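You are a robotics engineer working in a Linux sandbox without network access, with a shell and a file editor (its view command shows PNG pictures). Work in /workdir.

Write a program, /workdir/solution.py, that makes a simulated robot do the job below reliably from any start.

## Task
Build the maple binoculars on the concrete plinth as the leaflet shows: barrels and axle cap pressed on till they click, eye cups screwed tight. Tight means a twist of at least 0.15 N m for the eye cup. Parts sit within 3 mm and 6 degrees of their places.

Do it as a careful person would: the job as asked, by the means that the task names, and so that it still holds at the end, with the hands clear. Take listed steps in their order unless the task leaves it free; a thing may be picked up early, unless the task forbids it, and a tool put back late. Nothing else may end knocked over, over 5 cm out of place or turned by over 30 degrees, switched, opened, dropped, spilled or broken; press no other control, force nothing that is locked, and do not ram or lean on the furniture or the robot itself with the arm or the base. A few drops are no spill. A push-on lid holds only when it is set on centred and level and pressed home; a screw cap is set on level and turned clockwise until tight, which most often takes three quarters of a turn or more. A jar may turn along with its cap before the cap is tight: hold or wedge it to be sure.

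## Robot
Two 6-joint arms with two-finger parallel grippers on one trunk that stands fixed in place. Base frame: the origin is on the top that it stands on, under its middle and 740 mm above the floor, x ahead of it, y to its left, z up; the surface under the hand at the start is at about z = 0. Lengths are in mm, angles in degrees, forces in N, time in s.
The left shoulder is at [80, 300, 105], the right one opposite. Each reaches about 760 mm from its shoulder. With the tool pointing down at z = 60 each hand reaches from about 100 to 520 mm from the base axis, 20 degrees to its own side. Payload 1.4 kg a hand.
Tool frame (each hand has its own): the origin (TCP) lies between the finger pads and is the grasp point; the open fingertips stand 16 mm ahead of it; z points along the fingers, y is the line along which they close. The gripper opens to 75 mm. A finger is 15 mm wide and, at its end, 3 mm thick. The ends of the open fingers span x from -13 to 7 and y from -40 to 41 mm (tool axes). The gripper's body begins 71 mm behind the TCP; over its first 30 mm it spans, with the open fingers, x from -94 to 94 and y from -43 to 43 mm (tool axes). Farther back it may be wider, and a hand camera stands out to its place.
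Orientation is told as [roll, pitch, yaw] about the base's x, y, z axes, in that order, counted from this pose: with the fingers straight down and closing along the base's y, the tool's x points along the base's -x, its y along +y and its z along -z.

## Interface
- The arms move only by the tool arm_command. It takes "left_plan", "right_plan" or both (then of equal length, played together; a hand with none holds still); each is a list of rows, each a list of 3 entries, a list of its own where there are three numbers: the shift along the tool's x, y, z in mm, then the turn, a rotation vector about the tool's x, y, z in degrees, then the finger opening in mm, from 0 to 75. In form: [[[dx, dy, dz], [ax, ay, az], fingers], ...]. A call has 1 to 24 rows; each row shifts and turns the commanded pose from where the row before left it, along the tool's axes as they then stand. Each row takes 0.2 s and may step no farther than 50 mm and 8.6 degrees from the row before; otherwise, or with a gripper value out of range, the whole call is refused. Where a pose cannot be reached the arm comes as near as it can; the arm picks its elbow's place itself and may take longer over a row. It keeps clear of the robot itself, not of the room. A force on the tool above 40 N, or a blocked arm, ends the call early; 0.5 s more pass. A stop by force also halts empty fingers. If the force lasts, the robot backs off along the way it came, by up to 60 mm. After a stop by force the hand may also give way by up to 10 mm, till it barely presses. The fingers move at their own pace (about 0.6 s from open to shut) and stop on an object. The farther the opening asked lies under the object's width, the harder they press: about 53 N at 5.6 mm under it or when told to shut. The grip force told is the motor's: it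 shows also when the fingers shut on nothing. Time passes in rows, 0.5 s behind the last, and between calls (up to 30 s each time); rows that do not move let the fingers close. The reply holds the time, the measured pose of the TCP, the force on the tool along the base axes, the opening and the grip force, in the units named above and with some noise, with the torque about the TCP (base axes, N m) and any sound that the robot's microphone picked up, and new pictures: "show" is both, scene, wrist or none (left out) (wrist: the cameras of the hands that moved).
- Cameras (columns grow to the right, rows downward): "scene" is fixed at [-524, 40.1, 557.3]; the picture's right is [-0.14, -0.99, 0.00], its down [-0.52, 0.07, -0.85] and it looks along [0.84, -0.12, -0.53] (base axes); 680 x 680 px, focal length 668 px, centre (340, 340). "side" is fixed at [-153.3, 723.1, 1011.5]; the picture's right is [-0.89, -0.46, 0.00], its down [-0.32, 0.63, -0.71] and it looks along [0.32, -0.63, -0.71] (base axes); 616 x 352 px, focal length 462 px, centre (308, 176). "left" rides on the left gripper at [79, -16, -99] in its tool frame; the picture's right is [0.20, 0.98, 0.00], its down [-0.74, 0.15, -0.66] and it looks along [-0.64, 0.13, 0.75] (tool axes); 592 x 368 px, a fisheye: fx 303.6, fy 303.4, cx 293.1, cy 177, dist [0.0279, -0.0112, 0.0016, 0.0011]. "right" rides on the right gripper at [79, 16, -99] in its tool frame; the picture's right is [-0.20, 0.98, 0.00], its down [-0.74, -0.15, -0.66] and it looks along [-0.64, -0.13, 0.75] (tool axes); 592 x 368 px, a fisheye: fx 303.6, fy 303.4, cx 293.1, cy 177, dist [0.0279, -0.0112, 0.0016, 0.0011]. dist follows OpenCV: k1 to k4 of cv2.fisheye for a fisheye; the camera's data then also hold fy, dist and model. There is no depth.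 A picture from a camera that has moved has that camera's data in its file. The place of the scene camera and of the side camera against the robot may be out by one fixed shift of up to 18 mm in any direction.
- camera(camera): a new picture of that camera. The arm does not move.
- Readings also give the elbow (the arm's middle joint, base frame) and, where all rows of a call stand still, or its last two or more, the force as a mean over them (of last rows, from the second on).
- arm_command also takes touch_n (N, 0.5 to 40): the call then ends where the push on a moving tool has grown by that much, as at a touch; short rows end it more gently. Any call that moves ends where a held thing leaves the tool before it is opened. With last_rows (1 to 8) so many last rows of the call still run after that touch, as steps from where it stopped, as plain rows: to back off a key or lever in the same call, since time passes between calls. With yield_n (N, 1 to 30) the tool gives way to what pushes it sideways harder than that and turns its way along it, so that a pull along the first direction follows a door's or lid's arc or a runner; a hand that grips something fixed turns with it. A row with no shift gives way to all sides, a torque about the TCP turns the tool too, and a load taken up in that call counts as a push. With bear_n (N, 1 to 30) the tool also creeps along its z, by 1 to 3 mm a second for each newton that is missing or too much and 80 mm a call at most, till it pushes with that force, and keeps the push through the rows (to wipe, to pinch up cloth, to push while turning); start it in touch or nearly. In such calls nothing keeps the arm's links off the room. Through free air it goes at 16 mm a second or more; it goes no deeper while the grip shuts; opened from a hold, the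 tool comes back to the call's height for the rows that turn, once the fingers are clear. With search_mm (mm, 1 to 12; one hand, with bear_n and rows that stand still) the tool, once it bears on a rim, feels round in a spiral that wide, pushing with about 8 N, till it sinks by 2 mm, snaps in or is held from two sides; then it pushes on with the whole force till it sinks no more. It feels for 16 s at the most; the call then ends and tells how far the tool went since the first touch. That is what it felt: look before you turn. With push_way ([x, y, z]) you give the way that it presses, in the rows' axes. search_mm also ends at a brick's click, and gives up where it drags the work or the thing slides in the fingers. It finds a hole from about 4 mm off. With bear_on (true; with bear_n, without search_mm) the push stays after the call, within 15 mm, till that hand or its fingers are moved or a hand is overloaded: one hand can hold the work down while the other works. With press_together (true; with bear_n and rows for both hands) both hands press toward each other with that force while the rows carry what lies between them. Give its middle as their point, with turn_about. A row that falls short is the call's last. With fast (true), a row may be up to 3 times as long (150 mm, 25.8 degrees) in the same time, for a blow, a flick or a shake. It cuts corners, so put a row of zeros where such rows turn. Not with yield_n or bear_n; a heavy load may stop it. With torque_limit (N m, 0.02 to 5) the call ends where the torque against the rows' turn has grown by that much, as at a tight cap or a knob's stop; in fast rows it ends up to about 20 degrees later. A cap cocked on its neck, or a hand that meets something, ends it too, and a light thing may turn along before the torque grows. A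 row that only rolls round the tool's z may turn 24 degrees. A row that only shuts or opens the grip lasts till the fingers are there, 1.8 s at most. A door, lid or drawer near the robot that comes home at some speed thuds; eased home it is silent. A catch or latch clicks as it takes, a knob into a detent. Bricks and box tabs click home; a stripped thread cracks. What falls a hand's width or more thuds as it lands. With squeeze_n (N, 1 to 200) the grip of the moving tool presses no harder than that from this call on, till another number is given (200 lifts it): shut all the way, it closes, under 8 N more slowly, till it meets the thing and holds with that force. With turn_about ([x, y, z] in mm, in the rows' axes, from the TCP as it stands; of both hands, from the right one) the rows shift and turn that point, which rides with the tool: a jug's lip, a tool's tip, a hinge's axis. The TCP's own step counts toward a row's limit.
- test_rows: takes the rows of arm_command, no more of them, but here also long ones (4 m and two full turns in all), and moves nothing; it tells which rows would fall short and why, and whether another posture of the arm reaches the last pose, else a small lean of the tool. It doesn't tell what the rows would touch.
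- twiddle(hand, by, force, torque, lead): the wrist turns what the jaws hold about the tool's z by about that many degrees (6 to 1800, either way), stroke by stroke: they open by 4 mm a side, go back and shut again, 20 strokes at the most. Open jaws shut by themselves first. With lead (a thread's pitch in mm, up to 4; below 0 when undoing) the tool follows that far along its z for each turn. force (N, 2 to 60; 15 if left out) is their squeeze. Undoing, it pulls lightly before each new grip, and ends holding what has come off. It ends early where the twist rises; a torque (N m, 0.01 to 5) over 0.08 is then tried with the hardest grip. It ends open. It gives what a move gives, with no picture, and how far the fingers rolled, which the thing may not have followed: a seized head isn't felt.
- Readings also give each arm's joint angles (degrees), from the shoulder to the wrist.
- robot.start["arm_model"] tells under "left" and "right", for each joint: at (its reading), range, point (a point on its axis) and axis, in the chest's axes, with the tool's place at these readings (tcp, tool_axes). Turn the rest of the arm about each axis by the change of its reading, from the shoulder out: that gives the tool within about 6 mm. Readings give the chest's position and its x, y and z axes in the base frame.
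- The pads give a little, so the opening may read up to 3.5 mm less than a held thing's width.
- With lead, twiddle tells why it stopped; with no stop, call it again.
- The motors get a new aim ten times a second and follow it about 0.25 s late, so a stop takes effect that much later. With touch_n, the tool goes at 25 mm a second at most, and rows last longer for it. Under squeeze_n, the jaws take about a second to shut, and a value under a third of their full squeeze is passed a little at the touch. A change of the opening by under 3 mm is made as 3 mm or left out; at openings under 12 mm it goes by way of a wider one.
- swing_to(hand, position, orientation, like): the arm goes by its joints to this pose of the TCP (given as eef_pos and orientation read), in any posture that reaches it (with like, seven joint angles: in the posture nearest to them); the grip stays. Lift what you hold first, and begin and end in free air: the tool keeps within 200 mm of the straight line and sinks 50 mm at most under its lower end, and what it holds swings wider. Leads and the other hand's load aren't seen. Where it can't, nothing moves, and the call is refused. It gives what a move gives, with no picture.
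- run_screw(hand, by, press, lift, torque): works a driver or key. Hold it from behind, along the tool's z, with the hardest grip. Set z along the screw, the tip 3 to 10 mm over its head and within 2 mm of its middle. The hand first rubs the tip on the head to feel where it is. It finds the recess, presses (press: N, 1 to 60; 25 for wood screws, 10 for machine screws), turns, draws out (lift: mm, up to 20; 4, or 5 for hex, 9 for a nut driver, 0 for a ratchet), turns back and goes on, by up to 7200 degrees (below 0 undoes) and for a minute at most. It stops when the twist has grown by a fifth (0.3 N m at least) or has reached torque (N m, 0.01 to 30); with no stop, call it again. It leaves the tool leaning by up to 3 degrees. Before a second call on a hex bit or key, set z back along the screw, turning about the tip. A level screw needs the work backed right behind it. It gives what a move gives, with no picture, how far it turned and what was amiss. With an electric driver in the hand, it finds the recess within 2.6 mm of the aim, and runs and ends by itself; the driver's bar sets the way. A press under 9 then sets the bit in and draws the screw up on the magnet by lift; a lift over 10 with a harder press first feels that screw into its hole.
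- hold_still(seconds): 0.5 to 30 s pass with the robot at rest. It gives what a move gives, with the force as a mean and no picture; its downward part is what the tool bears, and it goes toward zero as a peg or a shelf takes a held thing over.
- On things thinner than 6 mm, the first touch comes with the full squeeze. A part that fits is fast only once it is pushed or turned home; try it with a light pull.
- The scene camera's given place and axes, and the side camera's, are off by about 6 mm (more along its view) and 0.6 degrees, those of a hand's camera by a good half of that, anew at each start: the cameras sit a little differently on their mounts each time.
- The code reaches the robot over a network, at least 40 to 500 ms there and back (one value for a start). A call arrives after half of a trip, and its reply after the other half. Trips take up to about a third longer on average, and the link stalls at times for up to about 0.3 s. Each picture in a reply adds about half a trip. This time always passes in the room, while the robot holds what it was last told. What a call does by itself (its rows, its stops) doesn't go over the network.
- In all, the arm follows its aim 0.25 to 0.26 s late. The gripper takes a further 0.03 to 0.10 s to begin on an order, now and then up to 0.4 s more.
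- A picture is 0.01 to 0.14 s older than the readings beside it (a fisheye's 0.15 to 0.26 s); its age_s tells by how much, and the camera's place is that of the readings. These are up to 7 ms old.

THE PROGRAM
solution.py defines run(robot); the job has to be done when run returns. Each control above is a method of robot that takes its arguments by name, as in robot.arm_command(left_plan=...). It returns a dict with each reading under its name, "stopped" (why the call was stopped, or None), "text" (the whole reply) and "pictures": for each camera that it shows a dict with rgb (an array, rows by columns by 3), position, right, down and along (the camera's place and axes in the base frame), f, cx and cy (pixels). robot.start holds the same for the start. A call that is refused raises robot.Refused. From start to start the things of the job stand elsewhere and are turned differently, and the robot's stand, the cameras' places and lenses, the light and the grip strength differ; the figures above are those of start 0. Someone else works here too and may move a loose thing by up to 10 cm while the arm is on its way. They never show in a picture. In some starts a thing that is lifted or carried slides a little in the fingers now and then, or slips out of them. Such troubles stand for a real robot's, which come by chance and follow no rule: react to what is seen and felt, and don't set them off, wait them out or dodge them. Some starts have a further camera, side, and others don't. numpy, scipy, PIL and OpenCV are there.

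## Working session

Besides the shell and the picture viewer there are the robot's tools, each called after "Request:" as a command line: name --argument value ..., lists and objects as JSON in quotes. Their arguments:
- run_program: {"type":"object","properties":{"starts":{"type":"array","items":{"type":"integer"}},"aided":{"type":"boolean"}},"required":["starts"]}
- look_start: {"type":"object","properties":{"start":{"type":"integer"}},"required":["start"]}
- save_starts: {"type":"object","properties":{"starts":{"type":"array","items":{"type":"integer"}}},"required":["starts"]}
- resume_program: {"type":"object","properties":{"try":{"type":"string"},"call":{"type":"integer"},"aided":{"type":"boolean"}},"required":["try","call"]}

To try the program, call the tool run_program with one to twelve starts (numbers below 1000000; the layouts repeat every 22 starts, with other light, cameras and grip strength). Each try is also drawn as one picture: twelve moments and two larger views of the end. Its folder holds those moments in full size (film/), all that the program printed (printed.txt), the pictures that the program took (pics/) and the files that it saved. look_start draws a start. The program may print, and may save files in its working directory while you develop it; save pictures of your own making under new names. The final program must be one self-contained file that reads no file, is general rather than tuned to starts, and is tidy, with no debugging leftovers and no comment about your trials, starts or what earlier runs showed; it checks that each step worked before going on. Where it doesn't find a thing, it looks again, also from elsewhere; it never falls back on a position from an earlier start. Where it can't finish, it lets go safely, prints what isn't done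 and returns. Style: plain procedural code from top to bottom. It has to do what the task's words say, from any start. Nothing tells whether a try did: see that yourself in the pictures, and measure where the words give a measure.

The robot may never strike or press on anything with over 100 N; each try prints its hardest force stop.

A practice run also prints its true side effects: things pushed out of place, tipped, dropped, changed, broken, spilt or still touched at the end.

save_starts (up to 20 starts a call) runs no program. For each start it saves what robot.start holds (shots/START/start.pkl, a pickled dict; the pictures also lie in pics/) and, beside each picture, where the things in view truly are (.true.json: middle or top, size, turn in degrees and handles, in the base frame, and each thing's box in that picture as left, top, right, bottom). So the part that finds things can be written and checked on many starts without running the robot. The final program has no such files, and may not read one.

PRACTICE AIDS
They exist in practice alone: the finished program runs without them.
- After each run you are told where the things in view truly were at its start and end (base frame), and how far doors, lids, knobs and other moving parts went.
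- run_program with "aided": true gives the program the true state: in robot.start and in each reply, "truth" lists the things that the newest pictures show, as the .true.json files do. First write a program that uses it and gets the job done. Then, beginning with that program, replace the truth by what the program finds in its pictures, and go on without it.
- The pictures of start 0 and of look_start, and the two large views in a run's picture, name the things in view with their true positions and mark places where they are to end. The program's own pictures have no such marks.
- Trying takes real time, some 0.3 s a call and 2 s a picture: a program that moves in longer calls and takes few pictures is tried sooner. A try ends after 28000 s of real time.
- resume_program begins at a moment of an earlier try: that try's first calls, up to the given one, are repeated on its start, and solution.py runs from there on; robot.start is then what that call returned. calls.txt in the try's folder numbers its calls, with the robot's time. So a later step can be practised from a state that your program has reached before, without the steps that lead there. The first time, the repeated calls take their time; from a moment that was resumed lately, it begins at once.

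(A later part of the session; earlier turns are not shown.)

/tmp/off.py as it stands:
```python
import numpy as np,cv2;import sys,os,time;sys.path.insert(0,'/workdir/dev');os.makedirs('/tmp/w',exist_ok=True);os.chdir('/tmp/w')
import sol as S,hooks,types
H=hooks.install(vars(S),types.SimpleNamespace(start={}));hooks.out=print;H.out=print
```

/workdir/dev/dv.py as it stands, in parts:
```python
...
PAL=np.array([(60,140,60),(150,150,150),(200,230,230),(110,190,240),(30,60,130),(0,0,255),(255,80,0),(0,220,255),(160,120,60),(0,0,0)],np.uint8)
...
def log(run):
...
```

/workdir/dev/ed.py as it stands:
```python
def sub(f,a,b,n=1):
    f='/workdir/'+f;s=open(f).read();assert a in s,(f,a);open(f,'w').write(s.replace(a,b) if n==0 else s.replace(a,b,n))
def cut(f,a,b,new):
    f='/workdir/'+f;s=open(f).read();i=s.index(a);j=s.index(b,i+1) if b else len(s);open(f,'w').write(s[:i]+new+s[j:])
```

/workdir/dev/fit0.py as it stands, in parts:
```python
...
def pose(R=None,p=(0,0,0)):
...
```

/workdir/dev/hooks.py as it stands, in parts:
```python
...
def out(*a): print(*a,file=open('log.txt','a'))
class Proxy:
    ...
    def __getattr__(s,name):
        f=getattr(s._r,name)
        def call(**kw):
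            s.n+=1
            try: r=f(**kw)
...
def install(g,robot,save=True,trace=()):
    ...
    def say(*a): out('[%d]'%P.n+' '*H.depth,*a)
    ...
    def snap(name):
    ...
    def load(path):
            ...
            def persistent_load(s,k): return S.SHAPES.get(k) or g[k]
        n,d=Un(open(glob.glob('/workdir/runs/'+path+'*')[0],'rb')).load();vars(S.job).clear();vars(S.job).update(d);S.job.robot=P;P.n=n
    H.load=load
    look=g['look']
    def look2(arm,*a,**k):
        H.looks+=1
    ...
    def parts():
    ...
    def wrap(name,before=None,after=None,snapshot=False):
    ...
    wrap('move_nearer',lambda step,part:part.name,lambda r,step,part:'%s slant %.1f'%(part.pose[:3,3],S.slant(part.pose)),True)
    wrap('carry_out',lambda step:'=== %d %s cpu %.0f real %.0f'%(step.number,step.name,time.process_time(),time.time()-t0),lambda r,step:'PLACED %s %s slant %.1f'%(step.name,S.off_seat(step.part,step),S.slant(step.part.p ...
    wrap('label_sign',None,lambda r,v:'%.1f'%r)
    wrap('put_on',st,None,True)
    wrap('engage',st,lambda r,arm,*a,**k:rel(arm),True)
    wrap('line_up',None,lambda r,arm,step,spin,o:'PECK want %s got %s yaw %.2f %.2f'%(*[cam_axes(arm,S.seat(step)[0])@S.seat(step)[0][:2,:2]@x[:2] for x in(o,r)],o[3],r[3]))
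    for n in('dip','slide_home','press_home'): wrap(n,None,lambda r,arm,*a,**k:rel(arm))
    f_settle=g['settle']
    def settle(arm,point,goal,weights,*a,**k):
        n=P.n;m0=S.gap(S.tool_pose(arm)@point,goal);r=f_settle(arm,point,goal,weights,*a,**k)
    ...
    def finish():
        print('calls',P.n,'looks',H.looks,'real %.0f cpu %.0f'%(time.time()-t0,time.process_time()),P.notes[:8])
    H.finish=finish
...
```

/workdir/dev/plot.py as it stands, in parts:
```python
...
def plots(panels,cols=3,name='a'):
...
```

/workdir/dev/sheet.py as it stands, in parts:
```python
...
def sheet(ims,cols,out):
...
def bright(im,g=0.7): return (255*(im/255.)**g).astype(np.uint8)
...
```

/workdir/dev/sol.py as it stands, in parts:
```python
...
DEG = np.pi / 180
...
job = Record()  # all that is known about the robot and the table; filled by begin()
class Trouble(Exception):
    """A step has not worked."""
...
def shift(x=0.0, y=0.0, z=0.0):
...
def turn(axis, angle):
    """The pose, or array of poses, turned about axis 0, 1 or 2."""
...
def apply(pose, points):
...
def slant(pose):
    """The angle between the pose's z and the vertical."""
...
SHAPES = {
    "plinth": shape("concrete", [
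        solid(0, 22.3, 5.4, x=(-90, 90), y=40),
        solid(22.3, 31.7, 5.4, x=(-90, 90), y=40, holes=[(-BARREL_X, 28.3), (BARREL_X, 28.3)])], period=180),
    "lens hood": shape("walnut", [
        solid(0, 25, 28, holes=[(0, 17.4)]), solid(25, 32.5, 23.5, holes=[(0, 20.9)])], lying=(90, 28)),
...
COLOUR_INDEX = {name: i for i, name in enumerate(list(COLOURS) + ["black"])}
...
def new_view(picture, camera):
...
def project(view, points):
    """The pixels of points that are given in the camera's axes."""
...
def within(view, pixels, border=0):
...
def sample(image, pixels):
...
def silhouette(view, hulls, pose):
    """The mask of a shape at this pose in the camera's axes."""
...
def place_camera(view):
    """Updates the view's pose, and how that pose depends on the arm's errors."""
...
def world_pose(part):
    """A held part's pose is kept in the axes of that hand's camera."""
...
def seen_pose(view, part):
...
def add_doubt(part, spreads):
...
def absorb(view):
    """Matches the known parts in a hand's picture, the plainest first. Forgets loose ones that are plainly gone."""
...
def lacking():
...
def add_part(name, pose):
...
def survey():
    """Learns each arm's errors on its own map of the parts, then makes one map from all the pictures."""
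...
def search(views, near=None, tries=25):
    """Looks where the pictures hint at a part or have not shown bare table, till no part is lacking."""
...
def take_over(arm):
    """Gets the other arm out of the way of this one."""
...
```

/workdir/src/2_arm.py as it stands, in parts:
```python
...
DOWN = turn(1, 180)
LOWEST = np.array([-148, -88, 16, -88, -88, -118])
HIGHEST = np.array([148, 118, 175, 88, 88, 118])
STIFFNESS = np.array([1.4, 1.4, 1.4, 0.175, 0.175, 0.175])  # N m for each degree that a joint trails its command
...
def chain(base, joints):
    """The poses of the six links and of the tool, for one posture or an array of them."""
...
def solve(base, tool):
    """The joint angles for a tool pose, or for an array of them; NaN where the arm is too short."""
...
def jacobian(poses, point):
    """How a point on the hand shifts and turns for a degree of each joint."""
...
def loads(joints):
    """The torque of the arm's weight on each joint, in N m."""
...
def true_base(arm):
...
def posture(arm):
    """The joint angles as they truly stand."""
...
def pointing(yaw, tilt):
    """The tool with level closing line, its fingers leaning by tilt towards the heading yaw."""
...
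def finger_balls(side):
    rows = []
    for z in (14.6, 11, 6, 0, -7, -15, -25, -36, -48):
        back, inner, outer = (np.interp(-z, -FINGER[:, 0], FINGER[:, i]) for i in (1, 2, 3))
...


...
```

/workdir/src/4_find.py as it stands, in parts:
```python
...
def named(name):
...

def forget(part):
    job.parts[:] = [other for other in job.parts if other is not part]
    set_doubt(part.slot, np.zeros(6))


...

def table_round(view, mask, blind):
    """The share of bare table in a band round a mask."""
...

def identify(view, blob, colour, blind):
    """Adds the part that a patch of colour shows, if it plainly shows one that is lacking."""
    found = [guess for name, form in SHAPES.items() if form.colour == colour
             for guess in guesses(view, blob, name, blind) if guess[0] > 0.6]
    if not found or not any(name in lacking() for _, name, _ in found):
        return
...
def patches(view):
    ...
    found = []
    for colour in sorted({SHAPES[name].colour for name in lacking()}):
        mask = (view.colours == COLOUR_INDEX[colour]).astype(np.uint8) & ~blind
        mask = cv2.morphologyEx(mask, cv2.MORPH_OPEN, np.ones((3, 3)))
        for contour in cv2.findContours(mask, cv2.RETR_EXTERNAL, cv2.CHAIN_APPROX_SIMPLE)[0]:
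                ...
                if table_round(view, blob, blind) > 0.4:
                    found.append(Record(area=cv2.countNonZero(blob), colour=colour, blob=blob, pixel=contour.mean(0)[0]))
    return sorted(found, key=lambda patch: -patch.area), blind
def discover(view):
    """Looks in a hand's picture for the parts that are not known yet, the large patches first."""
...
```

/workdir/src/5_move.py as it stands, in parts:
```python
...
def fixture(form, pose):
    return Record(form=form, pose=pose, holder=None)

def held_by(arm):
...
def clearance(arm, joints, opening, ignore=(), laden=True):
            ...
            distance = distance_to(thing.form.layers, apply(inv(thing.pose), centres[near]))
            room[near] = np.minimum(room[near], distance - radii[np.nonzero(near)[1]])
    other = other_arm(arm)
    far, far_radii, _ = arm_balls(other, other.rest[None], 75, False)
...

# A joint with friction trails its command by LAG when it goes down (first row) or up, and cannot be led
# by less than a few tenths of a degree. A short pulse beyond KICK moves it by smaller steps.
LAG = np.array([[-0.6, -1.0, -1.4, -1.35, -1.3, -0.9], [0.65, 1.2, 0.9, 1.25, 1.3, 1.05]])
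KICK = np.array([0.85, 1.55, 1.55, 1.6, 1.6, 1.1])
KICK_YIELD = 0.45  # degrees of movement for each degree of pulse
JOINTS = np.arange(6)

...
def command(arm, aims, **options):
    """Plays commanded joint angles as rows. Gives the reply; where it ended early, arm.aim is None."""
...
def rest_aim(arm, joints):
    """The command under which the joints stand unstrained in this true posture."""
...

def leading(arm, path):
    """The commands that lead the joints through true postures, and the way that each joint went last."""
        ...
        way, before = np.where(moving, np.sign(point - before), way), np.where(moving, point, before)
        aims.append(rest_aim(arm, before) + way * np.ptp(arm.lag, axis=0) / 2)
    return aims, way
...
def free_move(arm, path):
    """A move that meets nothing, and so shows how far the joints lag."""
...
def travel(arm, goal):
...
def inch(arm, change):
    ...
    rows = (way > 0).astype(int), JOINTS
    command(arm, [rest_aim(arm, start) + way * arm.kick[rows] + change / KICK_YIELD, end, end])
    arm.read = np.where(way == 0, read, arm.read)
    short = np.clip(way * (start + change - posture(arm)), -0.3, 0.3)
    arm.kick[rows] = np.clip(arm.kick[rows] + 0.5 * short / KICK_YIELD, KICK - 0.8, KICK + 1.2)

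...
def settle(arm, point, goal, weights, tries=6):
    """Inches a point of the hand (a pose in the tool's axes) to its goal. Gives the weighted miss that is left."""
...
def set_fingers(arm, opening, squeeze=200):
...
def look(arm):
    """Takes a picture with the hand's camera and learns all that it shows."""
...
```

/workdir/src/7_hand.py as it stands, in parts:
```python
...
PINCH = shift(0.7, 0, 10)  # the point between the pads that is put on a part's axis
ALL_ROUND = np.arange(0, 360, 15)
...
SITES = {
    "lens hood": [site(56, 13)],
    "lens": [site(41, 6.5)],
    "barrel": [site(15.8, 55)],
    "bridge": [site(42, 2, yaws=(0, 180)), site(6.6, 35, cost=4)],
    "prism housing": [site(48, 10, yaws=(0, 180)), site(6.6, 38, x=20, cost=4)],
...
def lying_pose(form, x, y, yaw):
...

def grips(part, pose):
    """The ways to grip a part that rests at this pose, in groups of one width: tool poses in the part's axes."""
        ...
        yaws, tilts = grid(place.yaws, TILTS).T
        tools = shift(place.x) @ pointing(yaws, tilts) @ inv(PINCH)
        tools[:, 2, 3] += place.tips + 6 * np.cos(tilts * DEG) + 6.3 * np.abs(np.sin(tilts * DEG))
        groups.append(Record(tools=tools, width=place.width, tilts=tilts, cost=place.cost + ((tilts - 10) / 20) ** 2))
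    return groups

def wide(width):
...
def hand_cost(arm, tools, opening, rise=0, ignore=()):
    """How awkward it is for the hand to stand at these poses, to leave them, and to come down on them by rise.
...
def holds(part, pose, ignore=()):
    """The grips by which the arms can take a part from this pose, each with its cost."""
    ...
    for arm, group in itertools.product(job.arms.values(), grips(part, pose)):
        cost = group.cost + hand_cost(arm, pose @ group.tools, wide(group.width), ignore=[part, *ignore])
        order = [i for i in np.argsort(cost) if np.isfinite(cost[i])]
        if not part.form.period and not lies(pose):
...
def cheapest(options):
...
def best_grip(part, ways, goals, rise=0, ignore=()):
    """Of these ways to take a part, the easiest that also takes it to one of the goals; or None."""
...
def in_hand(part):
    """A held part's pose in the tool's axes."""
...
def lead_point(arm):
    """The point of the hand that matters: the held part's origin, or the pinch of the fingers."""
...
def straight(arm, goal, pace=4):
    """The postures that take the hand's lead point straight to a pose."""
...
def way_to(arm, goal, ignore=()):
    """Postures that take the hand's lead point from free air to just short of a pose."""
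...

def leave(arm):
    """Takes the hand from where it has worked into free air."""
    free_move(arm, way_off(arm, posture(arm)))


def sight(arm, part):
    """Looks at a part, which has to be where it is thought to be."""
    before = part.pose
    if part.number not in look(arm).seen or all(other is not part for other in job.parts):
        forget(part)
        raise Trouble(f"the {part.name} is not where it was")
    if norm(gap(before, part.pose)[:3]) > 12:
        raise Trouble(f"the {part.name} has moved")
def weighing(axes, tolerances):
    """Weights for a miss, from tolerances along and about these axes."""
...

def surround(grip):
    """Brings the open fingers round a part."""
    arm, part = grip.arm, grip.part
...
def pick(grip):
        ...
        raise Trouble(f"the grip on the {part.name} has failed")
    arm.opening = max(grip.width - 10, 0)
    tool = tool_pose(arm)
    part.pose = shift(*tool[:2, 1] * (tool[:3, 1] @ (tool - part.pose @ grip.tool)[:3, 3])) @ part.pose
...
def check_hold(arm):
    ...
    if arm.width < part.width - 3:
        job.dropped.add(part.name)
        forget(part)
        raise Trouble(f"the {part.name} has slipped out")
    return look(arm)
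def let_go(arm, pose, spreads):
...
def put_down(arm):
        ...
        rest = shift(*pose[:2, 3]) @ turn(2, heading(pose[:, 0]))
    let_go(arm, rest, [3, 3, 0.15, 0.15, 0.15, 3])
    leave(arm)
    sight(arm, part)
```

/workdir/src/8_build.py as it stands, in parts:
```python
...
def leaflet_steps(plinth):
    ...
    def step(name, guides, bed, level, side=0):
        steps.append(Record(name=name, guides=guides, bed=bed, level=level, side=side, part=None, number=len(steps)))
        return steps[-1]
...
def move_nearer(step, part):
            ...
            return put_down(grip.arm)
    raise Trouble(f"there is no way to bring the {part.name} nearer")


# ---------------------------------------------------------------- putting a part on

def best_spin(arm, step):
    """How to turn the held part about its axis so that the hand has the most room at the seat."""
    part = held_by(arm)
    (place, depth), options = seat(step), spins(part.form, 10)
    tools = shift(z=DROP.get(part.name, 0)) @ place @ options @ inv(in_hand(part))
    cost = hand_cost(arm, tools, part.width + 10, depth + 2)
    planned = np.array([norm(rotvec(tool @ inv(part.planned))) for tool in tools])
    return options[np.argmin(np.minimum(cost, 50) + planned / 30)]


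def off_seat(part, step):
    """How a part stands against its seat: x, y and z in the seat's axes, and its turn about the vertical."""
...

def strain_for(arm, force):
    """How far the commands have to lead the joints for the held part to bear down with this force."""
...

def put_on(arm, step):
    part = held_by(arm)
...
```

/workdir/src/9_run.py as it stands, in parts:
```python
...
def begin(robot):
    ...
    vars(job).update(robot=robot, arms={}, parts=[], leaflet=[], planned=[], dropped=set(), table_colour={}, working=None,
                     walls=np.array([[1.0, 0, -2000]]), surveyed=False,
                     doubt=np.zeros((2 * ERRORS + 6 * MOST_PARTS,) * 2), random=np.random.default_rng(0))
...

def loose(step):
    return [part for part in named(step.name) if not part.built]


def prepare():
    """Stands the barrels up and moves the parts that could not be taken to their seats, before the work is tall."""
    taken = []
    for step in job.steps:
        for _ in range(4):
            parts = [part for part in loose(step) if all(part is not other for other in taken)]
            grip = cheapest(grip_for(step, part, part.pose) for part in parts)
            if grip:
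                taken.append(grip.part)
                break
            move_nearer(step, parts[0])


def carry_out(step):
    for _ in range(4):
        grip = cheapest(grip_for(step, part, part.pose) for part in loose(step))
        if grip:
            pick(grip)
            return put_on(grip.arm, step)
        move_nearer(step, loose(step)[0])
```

View /workdir/v/a.png

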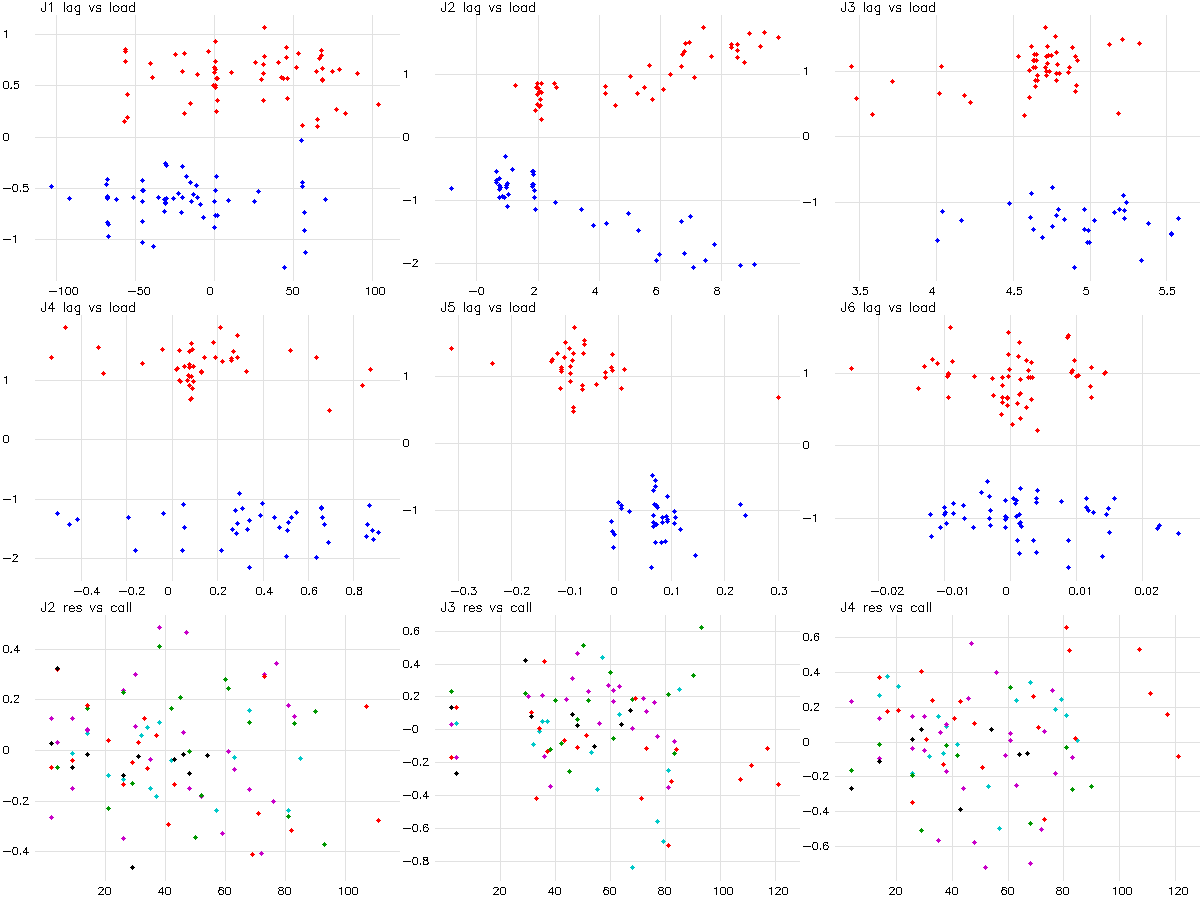

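```bash
cd /workdir; cat > /tmp/c.py <<'E'
exec(open('/tmp/off.py').read())
from dv import *
H.load('023_start1/st/0097')
hits=[]
for f in sorted(glob.glob('/workdir/runs/023_start1/ov/*.pkl')):
    d=pickle.load(open(f,'rb'));arm=S.job.arms[d['arm']];arm.strain=d['strain'];arm.width=d['width']
    pic=dict(d['pic'],rgb=cv2.imdecode(d['png'],1));v=S.new_view(pic,d['arm']);S.place_camera(v)
    p=S.apply(S.inv(v.pose),np.array([69,-150,6.]));u=S.project(v,p)
    if S.within(v,u,5): hits.append((d['call'],u,S.norm(p),pic['rgb'],v))
ims=[]
for n,u,dist,rgb,v in hits[:8]:
    x,y=u.astype(int);print(n,u,dist,S.sample(v.hand,u))
    for im in (bright(rgb[...,::-1].copy()),PAL[v.colours]):
        c=cv2.copyMakeBorder(im,60,60,60,60,0)[y:y+120,x:x+120];ims.append(cv2.resize(c,None,fx=2,fy=2,interpolation=0))
sheet(ims,4,'/workdir/v/a.png')
E
python3 /tmp/c.py
```

```text
20 [237.3  109.03] 442.6411809844915 0
33 [407.21  49.39] 240.94030393451666 0
35 [536.87  46.85] 288.4581133692076 0
37 [450.98  57.22] 253.37369021813538 0
39 [448.    98.41] 271.15498248245586 0
41 [319.27  40.26] 229.97009726950958 0
43 [229.    48.95] 230.15533400730956 0
49 [319.06  38.82] 229.5313866783447 0
```

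View /workdir/v/a.png

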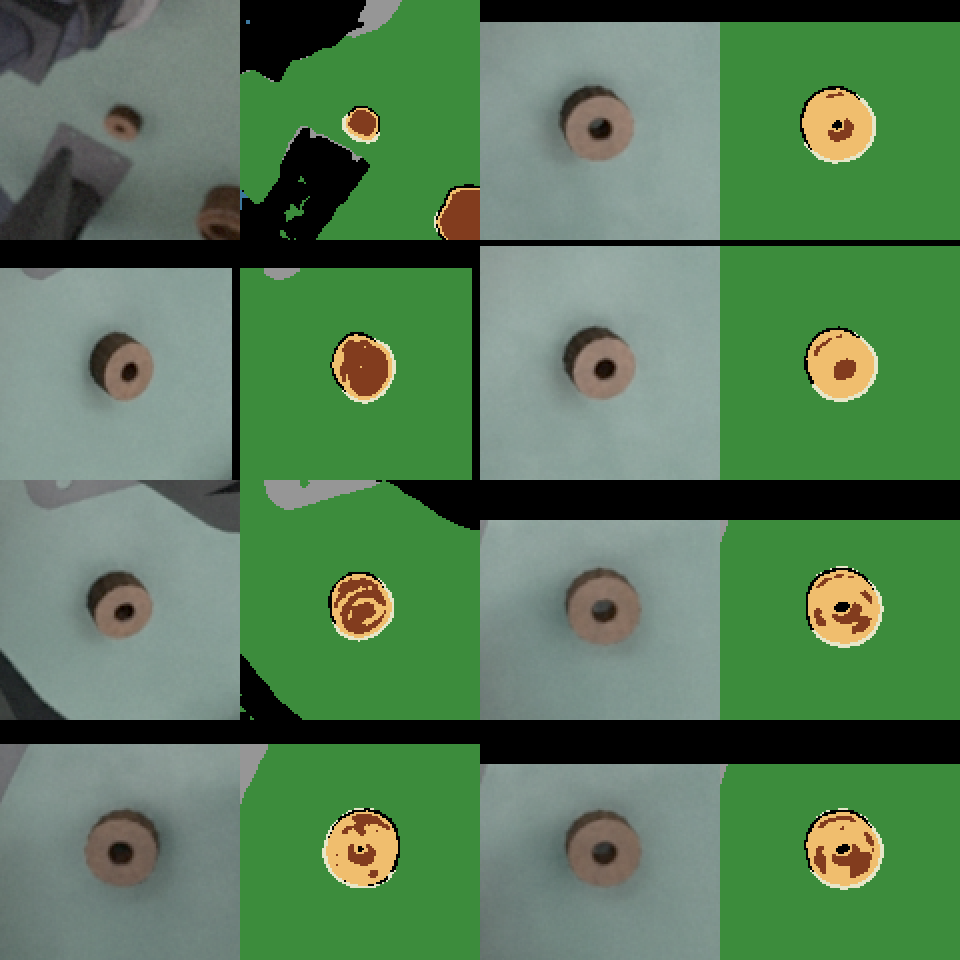

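```bash
cd /workdir; cat > dev/replay.py <<'E'
exec(open('/tmp/off.py').read())
from dv import *
import types
def restore(f):
    """State just before the look stored in f; gives the view (not absorbed) and the rgb."""
    d=pickle.load(open(f,'rb'));arm=S.job.arms[d['arm']];arm.strain=d['strain'];arm.width=d['width']
    for n,e in d['errors'].items(): S.job.arms[n].error=e.copy();S.job.arms[n].mount=d['mounts'][n]
    S.job.doubt=d['doubt'].astype(float)
    S.job.parts[:]=[types.SimpleNamespace(**{**p,'form':S.SHAPES[p['name']],'holder':p['holder'] and S.job.arms[p['holder']]}) for p in d['parts']]
    rgb=cv2.imdecode(d['png'],1);v=S.new_view(dict(d['pic'],rgb=rgb),d['arm']);arm.read=v.read;S.place_camera(v)
    return v,rgb
def load_any(run):
    H.load(sorted(glob.glob(f'/workdir/runs/{run}*/st/*'))[-1].split('/runs/')[1]);S.job.table_colour={}
def pics(run): return sorted(glob.glob(f'/workdir/runs/{run}*/ov/*.pkl'))
E
cat > /tmp/c.py <<'E'
exec(open('/workdir/dev/replay.py').read())
from plot import *
P=[([],t) for t in('red med vs green med (local)','red med vs green p75','blue med vs green med','red p75 vs green p25')]
for run in ['023_start3','023_start9','023_start5','023_start1','021_start3','021_start9','020','019','018','017','016']:
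  if not pics(run) or not glob.glob(f'/workdir/runs/{run}*/st/*'): continue
  load_any(run)
  for f in pics(run):
    v,rgb=restore(f)
    if run=='023_start1' and S.job.surveyed and 'focus ring' in S.lacking() and len(S.job.parts)>12: S.add_part('focus ring',S.shift(69,-150))
    S.absorb(v)
    light=np.log(cv2.GaussianBlur(rgb.astype(np.float32),(0,0),1.)+6);red,blue,green=light[...,0]-light[...,1],light[...,2]-light[...,1],light[...,1]
    for p in S.job.parts:
        if p.form.colour in('maple','walnut','red','concrete') and p.number in v.seen and not p.holder and not p.built:
            m=S.silhouette(v,p.form.body,S.seen_pose(v,p));wood=np.isin(v.colours,[3,4,5] if p.form.colour!='concrete' else [1,2,3])&(m>0)
            ring=(cv2.dilate(m,np.ones((21,21)))>cv2.dilate(m,np.ones((7,7))))&(v.colours==0)
            if wood.sum()<60 or ring.sum()<30: continue
            r,b,g=(c[wood]-np.median(c[ring]) for c in(red,blue,green));c={'maple':'g','walnut':'k','red':'r','concrete':'b'}[p.form.colour]
            if p.name=='focus ring': c='m'
            if 'eyepiece' in p.name: c='c'
            P[0][0].append((np.median(g),np.median(r),c));P[1][0].append((np.percentile(g,75),np.median(r),c));P[2][0].append((np.median(g),np.median(b),c));P[3][0].append((np.percentile(g,25),np.percentile(r,75),c))
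plots(P,2)
E
time python3 /tmp/c.py
```

```text
Traceback (most recent call last):
  File "/tmp/c.py", line 8, in <module>
    v,rgb=restore(f)
          ~~~~~~~^^^
  File "<string>", line 6, in restore
KeyError: 'strain'

real	0m17.702s
user	0m16.918s
sys	0m0.926s
```

View /workdir/v/a.png

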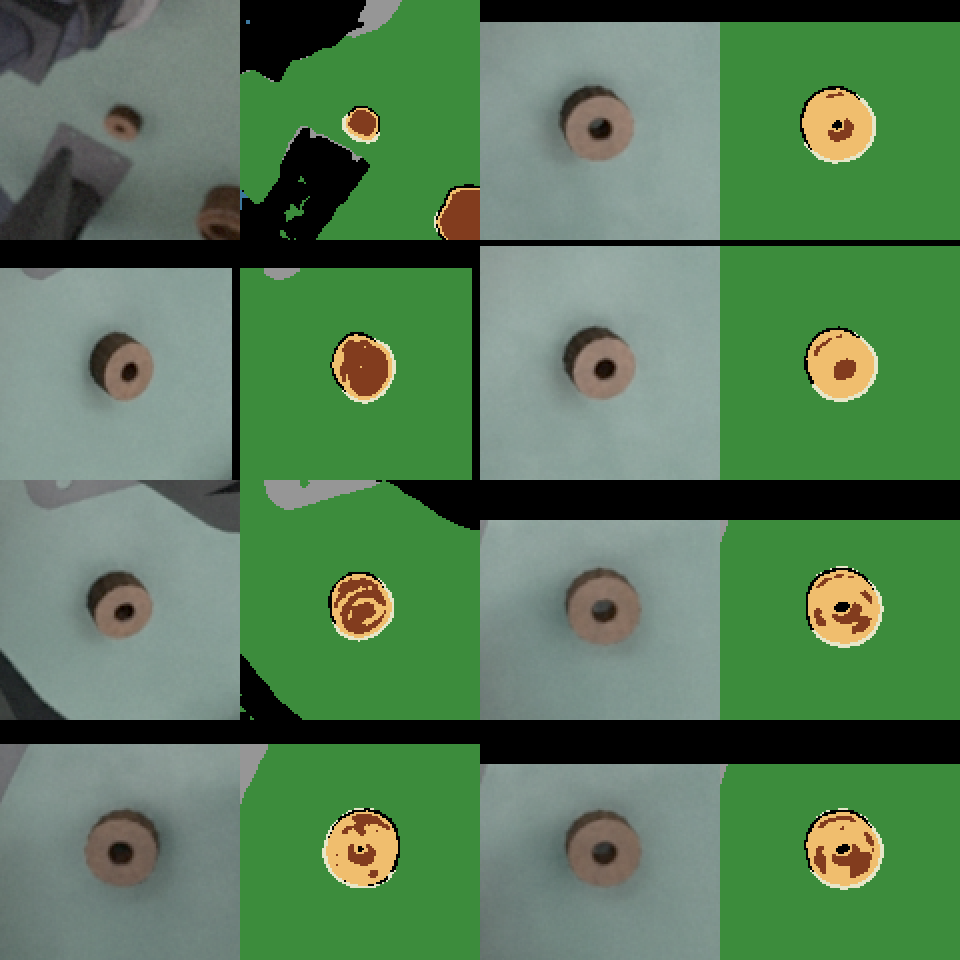

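```bash
cd /workdir; sed -i "s/,'020','019','018','017','016'//" /tmp/c.py; python3 /tmp/c.py && echo ok
```

```text
ok
```

View /workdir/v/a.png

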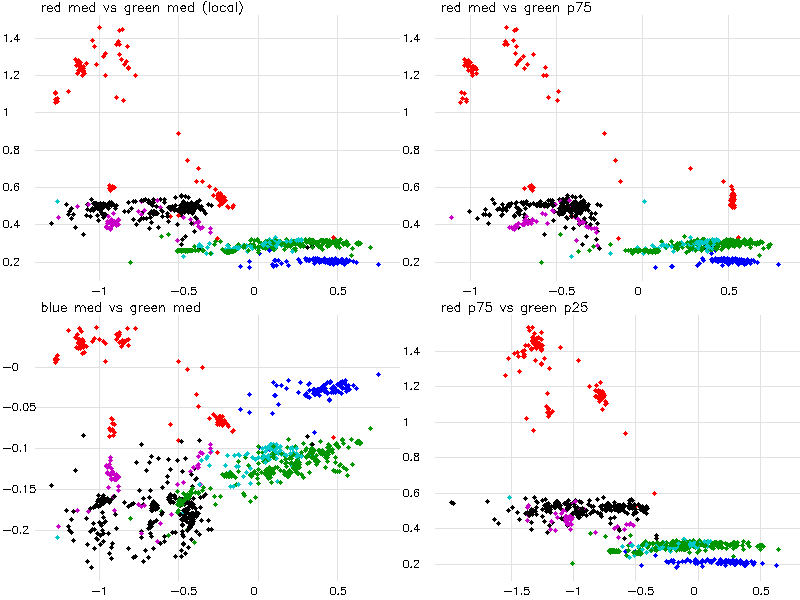

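```bash
cd /workdir; cat > /tmp/e.py <<'E'
import sys;sys.path.insert(0,'/workdir/dev')
from ed import *
f='src/2_arm.py'
sub(f,"LOWEST = np.array([-148, -88, 16, -88, -88, -118])","LOWEST = np.array([-148, -88, 26, -88, -88, -118])  # a straighter elbow than this cannot be steered")
sub(f,"-25, -36, -48):","-25, -36, -48, -58):")
f='src/4_find.py'
cut(f,"def table_round(","def identify(",'''def band_round(mask):
    return cv2.dilate(mask, np.ones((13, 13))) > cv2.dilate(mask, np.ones((7, 7)))


def table_round(view, mask, blind):
    """The share of bare table in a band round a mask."""
    around = band_round(mask) & (blind == 0)
    return np.mean(view.colours[around] == COLOUR_INDEX["table"]) if around.any() else 0


WARM = ("maple", "walnut", "red")


def warm_colour(view, blob):
    """Tells the warm colours apart by a whole patch, since glare makes single pixels look alike."""
    table = view.tone[band_round(blob) & (view.colours == COLOUR_INDEX["table"])]
    light = 2 * np.log(view.tone[blob > 0] / np.median(table, 0))
    red, green = np.percentile([light[:, 0] - light[:, 1], light[:, 1]], 75, axis=1)
    return "red" if red > 0.78 else "walnut" if red - 0.3 * green > 0.43 else "maple"


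''')
sub(f,'''    for colour in sorted({SHAPES[name].colour for name in lacking()}):
        mask = (view.colours == COLOUR_INDEX[colour]).astype(np.uint8) & ~blind
''','''    for colours in sorted({WARM if SHAPES[name].colour in WARM else (SHAPES[name].colour,) for name in lacking()}):
        mask = np.isin(view.colours, [COLOUR_INDEX[colour] for colour in colours]).astype(np.uint8) & ~blind
''')
sub(f,'''                    found.append(Record(area''','''                    colour = warm_colour(view, blob) if colours is WARM else colours[0]
                    found.append(Record(area''')
sub(f,'''    found = [guess for name, form in SHAPES.items() if form.colour == colour
''','''    if all(SHAPES[name].colour != colour for name in lacking()):
        return
    found = [guess for name, form in SHAPES.items() if form.colour == colour
''')
sub(f,"    if not found or not any(name","    if not any(name")
sub(f,'''def forget(part):
''','''def known(part):
    return any(other is part for other in job.parts)


def forget(part):
''')
f='src/5_move.py'
sub(f,"    return Record(form=form, pose=pose, holder=None)","    return Record(form=form, pose=pose, holder=None, built=True)")
sub(f,'''            room[near] = np.minimum(room[near], distance - radii[np.nonzero(near)[1]])
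''','''            radius = radii[np.nonzero(near)[1]]
            room[near] = np.minimum(room[near], distance - radius - (0 if thing.built else np.minimum(radius / 2, 5)))
''')
cut(f,"# A joint with friction","KICK_YIELD",'''# A joint with friction trails its command by LAG when it goes down (first row) or up, and cannot be led
# by less than a few tenths of a degree. A short pulse beyond KICK moves it by smaller steps.
LAG = np.array([[-0.6, -0.6, -0.6, -1.35, -1.15, -0.9], [0.6, 0.4, 0.4, 1.3, 1.15, 0.9]])
KICK = np.array([0.85, 0.85, 0.85, 1.6, 1.6, 1.1])
DRAG = np.array([0, 0.14, 0.14, 0, 0, 0])  # added to both for each N m of load
''')
sub(f,'''def leading(arm, path):''','''def friction(arm, joints):
    """How far a command has to lead each joint to keep it moving."""
    return np.ptp(arm.lag, axis=0) / 2 + DRAG * np.abs(loads(joints))


def leading(arm, path):''')
sub(f,"way * np.ptp(arm.lag, axis=0) / 2)","way * friction(arm, before))")
sub(f,'''    command(arm, [rest_aim(arm, start) + way * arm.kick[rows] + change / KICK_YIELD, end, end])
    arm.read = np.where(way == 0, read, arm.read)
''','''    pulse = way * (arm.kick[rows] + DRAG * np.abs(loads(start))) + change / KICK_YIELD
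    command(arm, [rest_aim(arm, start) + pulse, end, end])
    arm.read = np.where((way == 0) & (np.abs(arm.read - read) < 0.15), read, arm.read)
''')
sub(f,"KICK - 0.8, KICK + 1.2)","KICK - 0.7, KICK + 0.9)")
f='src/7_hand.py'
sub(f,'''        cost = group.cost + hand_cost(arm, pose @ group.tools, wide(group.width), ignore=[part, *ignore])
''','''        tools = pose @ group.tools
        cost = group.cost + hand_cost(arm, tools, wide(group.width), ignore=[part, *ignore])
        for tool in job.failed_grips:
            cost += 8 * np.exp(-norm((tools - tool)[:, :3] * [2, 2, 2, 0.03], axis=(1, 2)))
''')
sub(f,'''    if part.number not in look(arm).seen or all(other is not part for other in job.parts):
''','''    job.last_place = before[:3, 3]
    if part.number not in look(arm).seen or not known(part):
''')
sub(f,'''    surround(grip)
    set_fingers''','''    job.failed_grips.append(part.pose @ grip.tool)
    surround(grip)
    set_fingers''')
sub(f,'''    arm.opening = max(grip.width - 10, 0)
''','''    job.failed_grips.pop()
    arm.opening = max(grip.width - 10, 0)
''')
sub(f,'''        job.dropped.add(part.name)
''','''        job.dropped.add(part.name)
        job.last_place = world_pose(part)[:3, 3]
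''')
sub(f,'''    let_go(arm, rest, [3, 3, 0.15, 0.15, 0.15, 3])
''','''    scatter = 3 + abs(slant(pose) - slant(rest)) / 3
    let_go(arm, rest, [scatter, scatter, 0.15, 0.15, 0.15, scatter])
''')
sub(f,'''    leave(arm)
    sight(arm, part)
''','''    leave(arm)
    sight(arm, part, 30)
''')
sub(f,"def sight(arm, part):","def sight(arm, part, within_mm=12):")
sub(f,"[:3]) > 12:","[:3]) > within_mm:")
f='src/8_build.py'
sub(f,'''    raise Trouble(f"there is no way to bring the {part.name} nearer")
''','''    raise Trouble(f"there is no way to bring the {part.name} nearer")


def set_aside(arm):
    """Puts the held part back on the table."""
    part = held_by(arm)
    way = Record(arm=arm, tools=inv(in_hand(part))[None], cost=np.zeros(1), width=part.width)
    for spot in itertools.islice(spots(part, [arm]), 24):
        poses = [lying_pose(part.form, *spot[:2], yaw) @ spin for yaw in ALL_ROUND[::2] for spin in spins(part.form, 30)]
        grip = best_grip(part, [way], shift(*spot) @ turn(2, ALL_ROUND), 10)
        grip = grip or part.form.lying and best_grip(part, [way], np.array(poses), 10)
        if grip:
            part.planned = grip.goal @ grip.tool
            return put_down(arm)
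    raise Trouble(f"there is no place to put the {part.name} down")
''')
cut(f,"def strain_for(","def put_on(",'''def strain_for(arm, joints, force):
    """How far the commands have to lead the joints for the hand to bear down with this force."""
    poses = chain(true_base(arm), joints)
    return -force * jacobian(poses, (poses[6] @ lead_point(arm))[:3, 3])[2] / DEG / 1000 / STIFFNESS


def relax(arm):
    command(arm, [rest_aim(arm, posture(arm))] * 2)


def press_home(arm, step):
    """Presses the held part straight down, harder each time, till it clicks."""
    joints, heard = posture(arm), False
    rest = rest_aim(arm, joints) + friction(arm, joints) * (JOINTS == 1)
    for low, high in ((0, 10), (10, 18), (18, 25), (25, 31)):
        reply = command(arm, [rest + strain_for(arm, joints, force) for force in np.linspace(low, high, 5)[1:]])
        heard = "click" in reply["text"]
        if heard or arm.aim is None:
            break
    relax(arm)
    if not heard:
        raise Trouble(f"the {step.name} does not click")


''')
open('/workdir/src/8_build.py','a').write('''

# ---------------------------------------------------------------- screwing

STROKE_STEP = 5  # degrees for a row
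TIGHT = 0.24  # N m; well above what is asked, as friction blurs the measure


def turning_poses(part, yaws, tilt):
    """Tool poses round an upright part's axis."""
    return shift(*part.pose[:3, 3]) @ site_tools(SITES[part.name][0], np.asarray(yaws), tilt)


def best_stroke(part):
    """The arm, tilt and yaws, in clockwise order, of the longest easy turn about a part's axis."""
    yaws, options = np.arange(540, -180, -STROKE_STEP), []
    for arm, tilt in itertools.product(job.arms.values(), range(10, 40, 5)):
        cost = hand_cost(arm, turning_poses(part, yaws[:len(yaws) // 2], tilt), SITES[part.name][0].width + 12, ignore=[part])
        for count in (7, 11, 15, 19):
            worst = np.lib.stride_tricks.sliding_window_view(np.tile(cost, 2), count).max(1)
            first = worst.argmin()
            options.append(Record(arm=arm, tilt=tilt, yaws=yaws[first:first + count],
                                  cost=worst[first] + 100 / count + tilt / 5 + (arm is not job.working)))
    if not np.isfinite(cheapest(options).cost):
        raise Trouble(f"there is no room to turn the {part.name}")
    return cheapest(options)


def twist(arm, way):
    """The clockwise torque on what the hand holds, from how far the joints trail beyond their friction."""
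    joints = posture(arm)
    poses = chain(true_base(arm), joints)
    by_wrench = jacobian(poses, (poses[6] @ PINCH)[:3, 3]).T * np.repeat([1 / DEG / 1000, 1], 3) / STIFFNESS[:, None]
    beyond = arm.strain - arm.lag.mean(0) - way * friction(arm, joints)
    prior = np.diag(np.square([1.5, 1.5, 4, 0.05, 0.05, 1]))
    return -(prior @ by_wrench.T @ np.linalg.solve(by_wrench @ prior @ by_wrench.T + 0.3 ** 2 * np.eye(6), beyond))[5]


def turn_through(arm, path):
    """Turns the gripped part, bearing down lightly. Gives the torques felt on the way."""
    aims, _ = leading(arm, path)
    aims = [aim + strain_for(arm, joints, 4) for aim, joints in zip(aims, path)]
    felt = []
    for rows in np.array_split(np.arange(len(path)), 3):
        command(arm, [aims[row] for row in rows])
        if arm.aim is None:
            raise Trouble(f"the {arm.name} arm was stopped as it turned")
        felt.append(twist(arm, np.sign(path[rows[-1]] - path[rows[-1] - 1])))
    relax(arm)
    return felt


def screw_tight(part):
    """Turns a part clockwise, stroke by stroke. The grip is light, so the fingers slip rather than strip the thread."""
    stroke = best_stroke(part)
    arm, width = stroke.arm, SITES[part.name][0].width

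    def postures():
        return solve(true_base(arm), turning_poses(part, stroke.yaws, stroke.tilt))

    def start():
        return turning_poses(part, stroke.yaws[0], stroke.tilt) @ PINCH

    take_over(arm)
    arm.opening = width + 12
    travel(arm, way_to(arm, start(), [part])[0])
    look(arm)
    free_move(arm, way_to(arm, start(), [part]))
    look(arm)
    free_move(arm, straight(arm, start()))
    for count in range(30):
        add_doubt(part, [0.3, 0.3, 0.5, 0.1, 0.1, 0])
        look(arm)
        settle(arm, PINCH, start(), weighing(turn(2, stroke.yaws[0]), [1, 0.7, 1.2, 1.5, 1.5, 4]))
        set_fingers(arm, 0, squeeze=10 + 2 * max(count - 12, 0))
        if not width - 6 < arm.width < width + 2:
            set_fingers(arm, width + 12)
            raise Trouble(f"the grip on the {part.name} has failed")
        felt = turn_through(arm, postures()[1:])
        set_fingers(arm, width + 12)
        if np.mean(felt) > TIGHT:
            return leave(arm)
        free_move(arm, postures()[::-1])
    raise Trouble(f"the {part.name} does not get tight")
''')
f='src/7_hand.py'
sub(f,'''def grips(part, pose):''','''def site_tools(place, yaws, tilts):
    """Tool poses, in the part's axes, with the lowest corner of the fingertips at the site's height."""
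    tools = shift(place.x) @ pointing(yaws, tilts) @ inv(PINCH)
    tools[..., 2, 3] += place.tips + 6 * np.cos(tilts * DEG) + 6.3 * np.abs(np.sin(tilts * DEG))
    return tools


def grips(part, pose):''')
sub(f,'''        tools = shift(place.x) @ pointing(yaws, tilts) @ inv(PINCH)
        tools[:, 2, 3] += place.tips + 6 * np.cos(tilts * DEG) + 6.3 * np.abs(np.sin(tilts * DEG))
        groups.append(Record(tools=tools, width=place.width, tilts=tilts, cost=place.cost + ((tilts - 10) / 20) ** 2))
''','''        groups.append(Record(tools=site_tools(place, yaws, tilts), width=place.width, tilts=tilts,
                             cost=place.cost + ((tilts - 10) / 20) ** 2))
''')
f='src/8_build.py'
sub(f,"side=side, part=None, number=len(steps)))","side=side, part=None, done=False,\n                            number=len(steps)))")
f='src/9_run.py'
sub(f,"walls=np.array([[1.0, 0, -2000]]), surveyed=False,","walls=np.array([[1.0, 0, -2000]]), surveyed=False, steps=[], failed_grips=[], last_place=None,")
cut(f,"def loose(",None,'''def loose(step):
    return [part for part in named(step.name) if not part.built]


def awkward():
    """The first step whose part cannot be taken straight to its seat, with that part; or None."""
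    taken = []
    for step in job.steps:
        parts = [part for part in loose(step) if all(part is not other for other in taken)]
        grip = cheapest(grip_for(step, part, part.pose) for part in parts)
        if not grip:
            return step, parts[0]
        taken.append(grip.part)


def prepare():
    """Stands a barrel up or moves an awkward part, before the work is tall. Tells whether all is ready."""
    found = awkward()
    if found:
        move_nearer(*found)
    return not found


def carry_out(step):
    """Does the next thing towards a step. Tells whether the step is done."""
    if not step.part:
        grip = cheapest(grip_for(step, part, part.pose) for part in loose(step))
        if not grip:
            move_nearer(step, loose(step)[0])
            return False
        pick(grip)
        put_on(grip.arm, step)
    if step.name in SCREWED:
        screw_tight(step.part)
    step.done = True
    return True


def free_hand():
    """Takes the working hand clear and puts down what it holds."""
    arm = job.working
    if arm:
        leave(arm)
        if held_by(arm):
            check_hold(arm)
            set_aside(arm)


def persist(action, *arguments):
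    """Repeats an action till it is done, and sets things straight after each trouble."""
    troubles, upset = 0, False
    for _ in range(30):
        try:
            if upset:
                free_hand()
            upset = False
            if lacking():
                search([], job.last_place)
            if action(*arguments):
                return
        except (Trouble, job.robot.Refused) as trouble:
            print(f"Trying again: {trouble}.")
            troubles, upset = troubles + 1, True
            if troubles == 7:
                break
    raise Trouble("too many tries have failed")


def run(robot):
    begin(robot)
    try:
        survey()
        job.steps = leaflet_steps(named("plinth")[0])
        persist(prepare)
        for step in job.steps:
            persist(carry_out, step)
    except (Trouble, robot.Refused) as trouble:
        print(f"Stopping: {trouble}.")
''')
f='dev/hooks.py'
sub(f,"        f=getattr(s._r,name)\n","        f=getattr(s._r,name)\n        if name=='Refused': return f\n")
sub(f,"lambda r,step:'PLACED %s %s slant %.1f'%(step.name,S.off_seat(step.part,step),S.slant(step.part.pose)),True)","lambda r,step:'PLACED %s %s slant %.1f'%(step.name,S.off_seat(step.part,step),S.slant(step.part.pose)) if r else '',True)")
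sub(f,"    wrap('label_sign',None,lambda r,v:'%.1f'%r)\n","""    wrap('label_sign',None,lambda r,v:'%.1f'%r)
    wrap('screw_tight',lambda p:'',None,True);wrap('best_stroke',None,lambda r,p:'%s tilt %d yaws %s cost %.1f'%(r.arm.name,r.tilt,r.yaws[[0,-1]],r.cost))
    wrap('turn_through',None,lambda r,arm,p:'felt %s w %.1f grip %s'%(np.array(r),arm.width,P.last[arm.name+'_grip_force']))
    wrap('search',lambda *a,**k:str(S.lacking()));wrap('set_aside',lambda a:'',None,True);wrap('survey',None,lambda r:(H.parts(),'')[1])
    def print2(*a): say('PRINT',*a);print(P.n,*a)
    g['print']=print2
""")
sub(f,"        print('calls',P.n,","        builtins.print('calls',P.n,")
sub(f,"import types\n","import types,builtins\n")
sub(f,"say('PRINT',*a);print(P.n,*a)","say('PRINT',*a);builtins.print(P.n,*a)")
E
python3 /tmp/e.py; cat > dev/t1.py <<'E'
_run=run
def run(robot):
    import sys,time;sys.path.insert(0,'/workdir/dev');import hooks
    H=hooks.install(globals(),robot)
    try: _run(H.P)
    except Exception: hooks.out(hooks.traceback.format_exc());print(hooks.traceback.format_exc()[-160:])
    H.snap('end');H.finish()
E
./build.py dev/t1.py; cat > /tmp/c.py <<'E'
exec(open('/workdir/dev/replay.py').read())
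load_any('023_start1')
for f in pics('023_start1')[16:20]:
    v,rgb=restore(f);S.absorb(v);S.discover(v);print(f[-8:],S.lacking())
load_any('023_start3');S.job.failed_grips=[np.eye(4)];S.job.steps=S.leaflet_steps(S.named('plinth')[0])
t=time.time();a=S.awkward();print(a and a[1].name,time.time()-t)
for st in S.job.steps:
    p=[p for p in S.named(st.name) if not p.built][0];p.pose=S.seat(st)[0];p.built=True;st.part=p
    if st.name=='eye cup': r=S.best_stroke(p);print(r.tilt,r.yaws,r.cost,S.solve(S.true_base(r.arm),S.turning_poses(p,r.yaws,r.tilt))[[0,9,-1]])
E
python3 /tmp/c.py
```

```text
2216 lines
0043.pkl []
0046.pkl ['focus ring']
0049.pkl []
0051.pkl ['focus ring']Traceback (most recent call last):
  File "/tmp/c.py", line 6, in <module>
    t=time.time();a=S.awkward();print(a and a[1].name,time.time()-t)
                    ~~~~~~~~~^^
  File "/workdir/dev/sol.py", line 2147, in awkward
    grip = cheapest(grip_for(step, part, part.pose) for part in parts)
  File "/workdir/dev/sol.py", line 1571, in cheapest
    return min((option for option in options if option), key=lambda option: option.cost, default=None)
  File "/workdir/dev/sol.py", line 1571, in <genexpr>
    return min((option for option in options if option), key=lambda option: option.cost, default=None)
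                                     ^^^^^^^
  File "/workdir/dev/sol.py", line 2147, in <genexpr>
    grip = cheapest(grip_for(step, part, part.pose) for part in parts)
                    ~~~~~~~~^^^^^^^^^^^^^^^^^^^^^^^
  File "/workdir/dev/sol.py", line 1799, in grip_for
    grip = best_grip(part, holds(part, pose, gone), goals, depth + 2, gone)
                           ~~~~~^^^^^^^^^^^^^^^^^^
  File "/workdir/dev/sol.py", line 1559, in holds
    cost = group.cost + hand_cost(arm, tools, wide(group.width), ignore=[part, *ignore])
                        ~~~~~~~~~^^^^^^^^^^^^^^^^^^^^^^^^^^^^^^^^^^^^^^^^^^^^^^^^^^^^^^^
  File "/workdir/dev/sol.py", line 1549, in hand_cost
    clear = clearance(arm, stage[fine], opening, ignore, laden=False)
  File "/workdir/dev/sol.py", line 988, in clearance
    room[near] = np.minimum(room[near], distance - radius - (0 if thing.built else np.minimum(radius / 2, 5)))
                                                                  ^^^^^^^^^^^
AttributeError: 'types.SimpleNamespace' object has no attribute 'built'
```

```bash
cd /workdir; python3 - <<'E'
import sys;sys.path.insert(0,'/workdir/dev')
from ed import *
sub('dev/hooks.py',"S.job.robot=P;P.n=n\n","S.job.robot=P;P.n=n\n        for t in S.job.fixtures+S.job.leaflet: t.built=True\n        for k,v in dict(failed_grips=[],last_place=None,planned=[]).items(): vars(S.job).setdefault(k,v)\n")
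E
python3 /tmp/c.py
```

```text
0043.pkl []
0046.pkl ['focus ring']
0049.pkl []
0051.pkl ['focus ring']
yoke 0.7534646987915039
[98] best_stroke -> right tilt 30 yaws [415 325] cost 14.9
30 [415 410 405 400 395 390 385 380 375 370 365 360 355 350 345 340 335 330 325] 14.864090339179494 [[  3.22   2.52  85.62  73.03 -23.06 -47.75]
 [  9.94  -4.01  93.28  61.55  -0.05  -0.04]
 [ 16.67   2.49  85.65  72.99  22.98  47.65]]
[98] best_stroke -> right tilt 30 yaws [425 335] cost 14.9
30 [425 420 415 410 405 400 395 390 385 380 375 370 365 360 355 350 345 340 335] 14.883921831300187 [[ 13.91  -1.28  89.44  72.72 -22.97 -46.98]
 [ 21.11  -7.52  96.33  61.99   0.4    1.05]
 [ 28.15  -0.75  88.79  73.68  23.32  49.23]]
```

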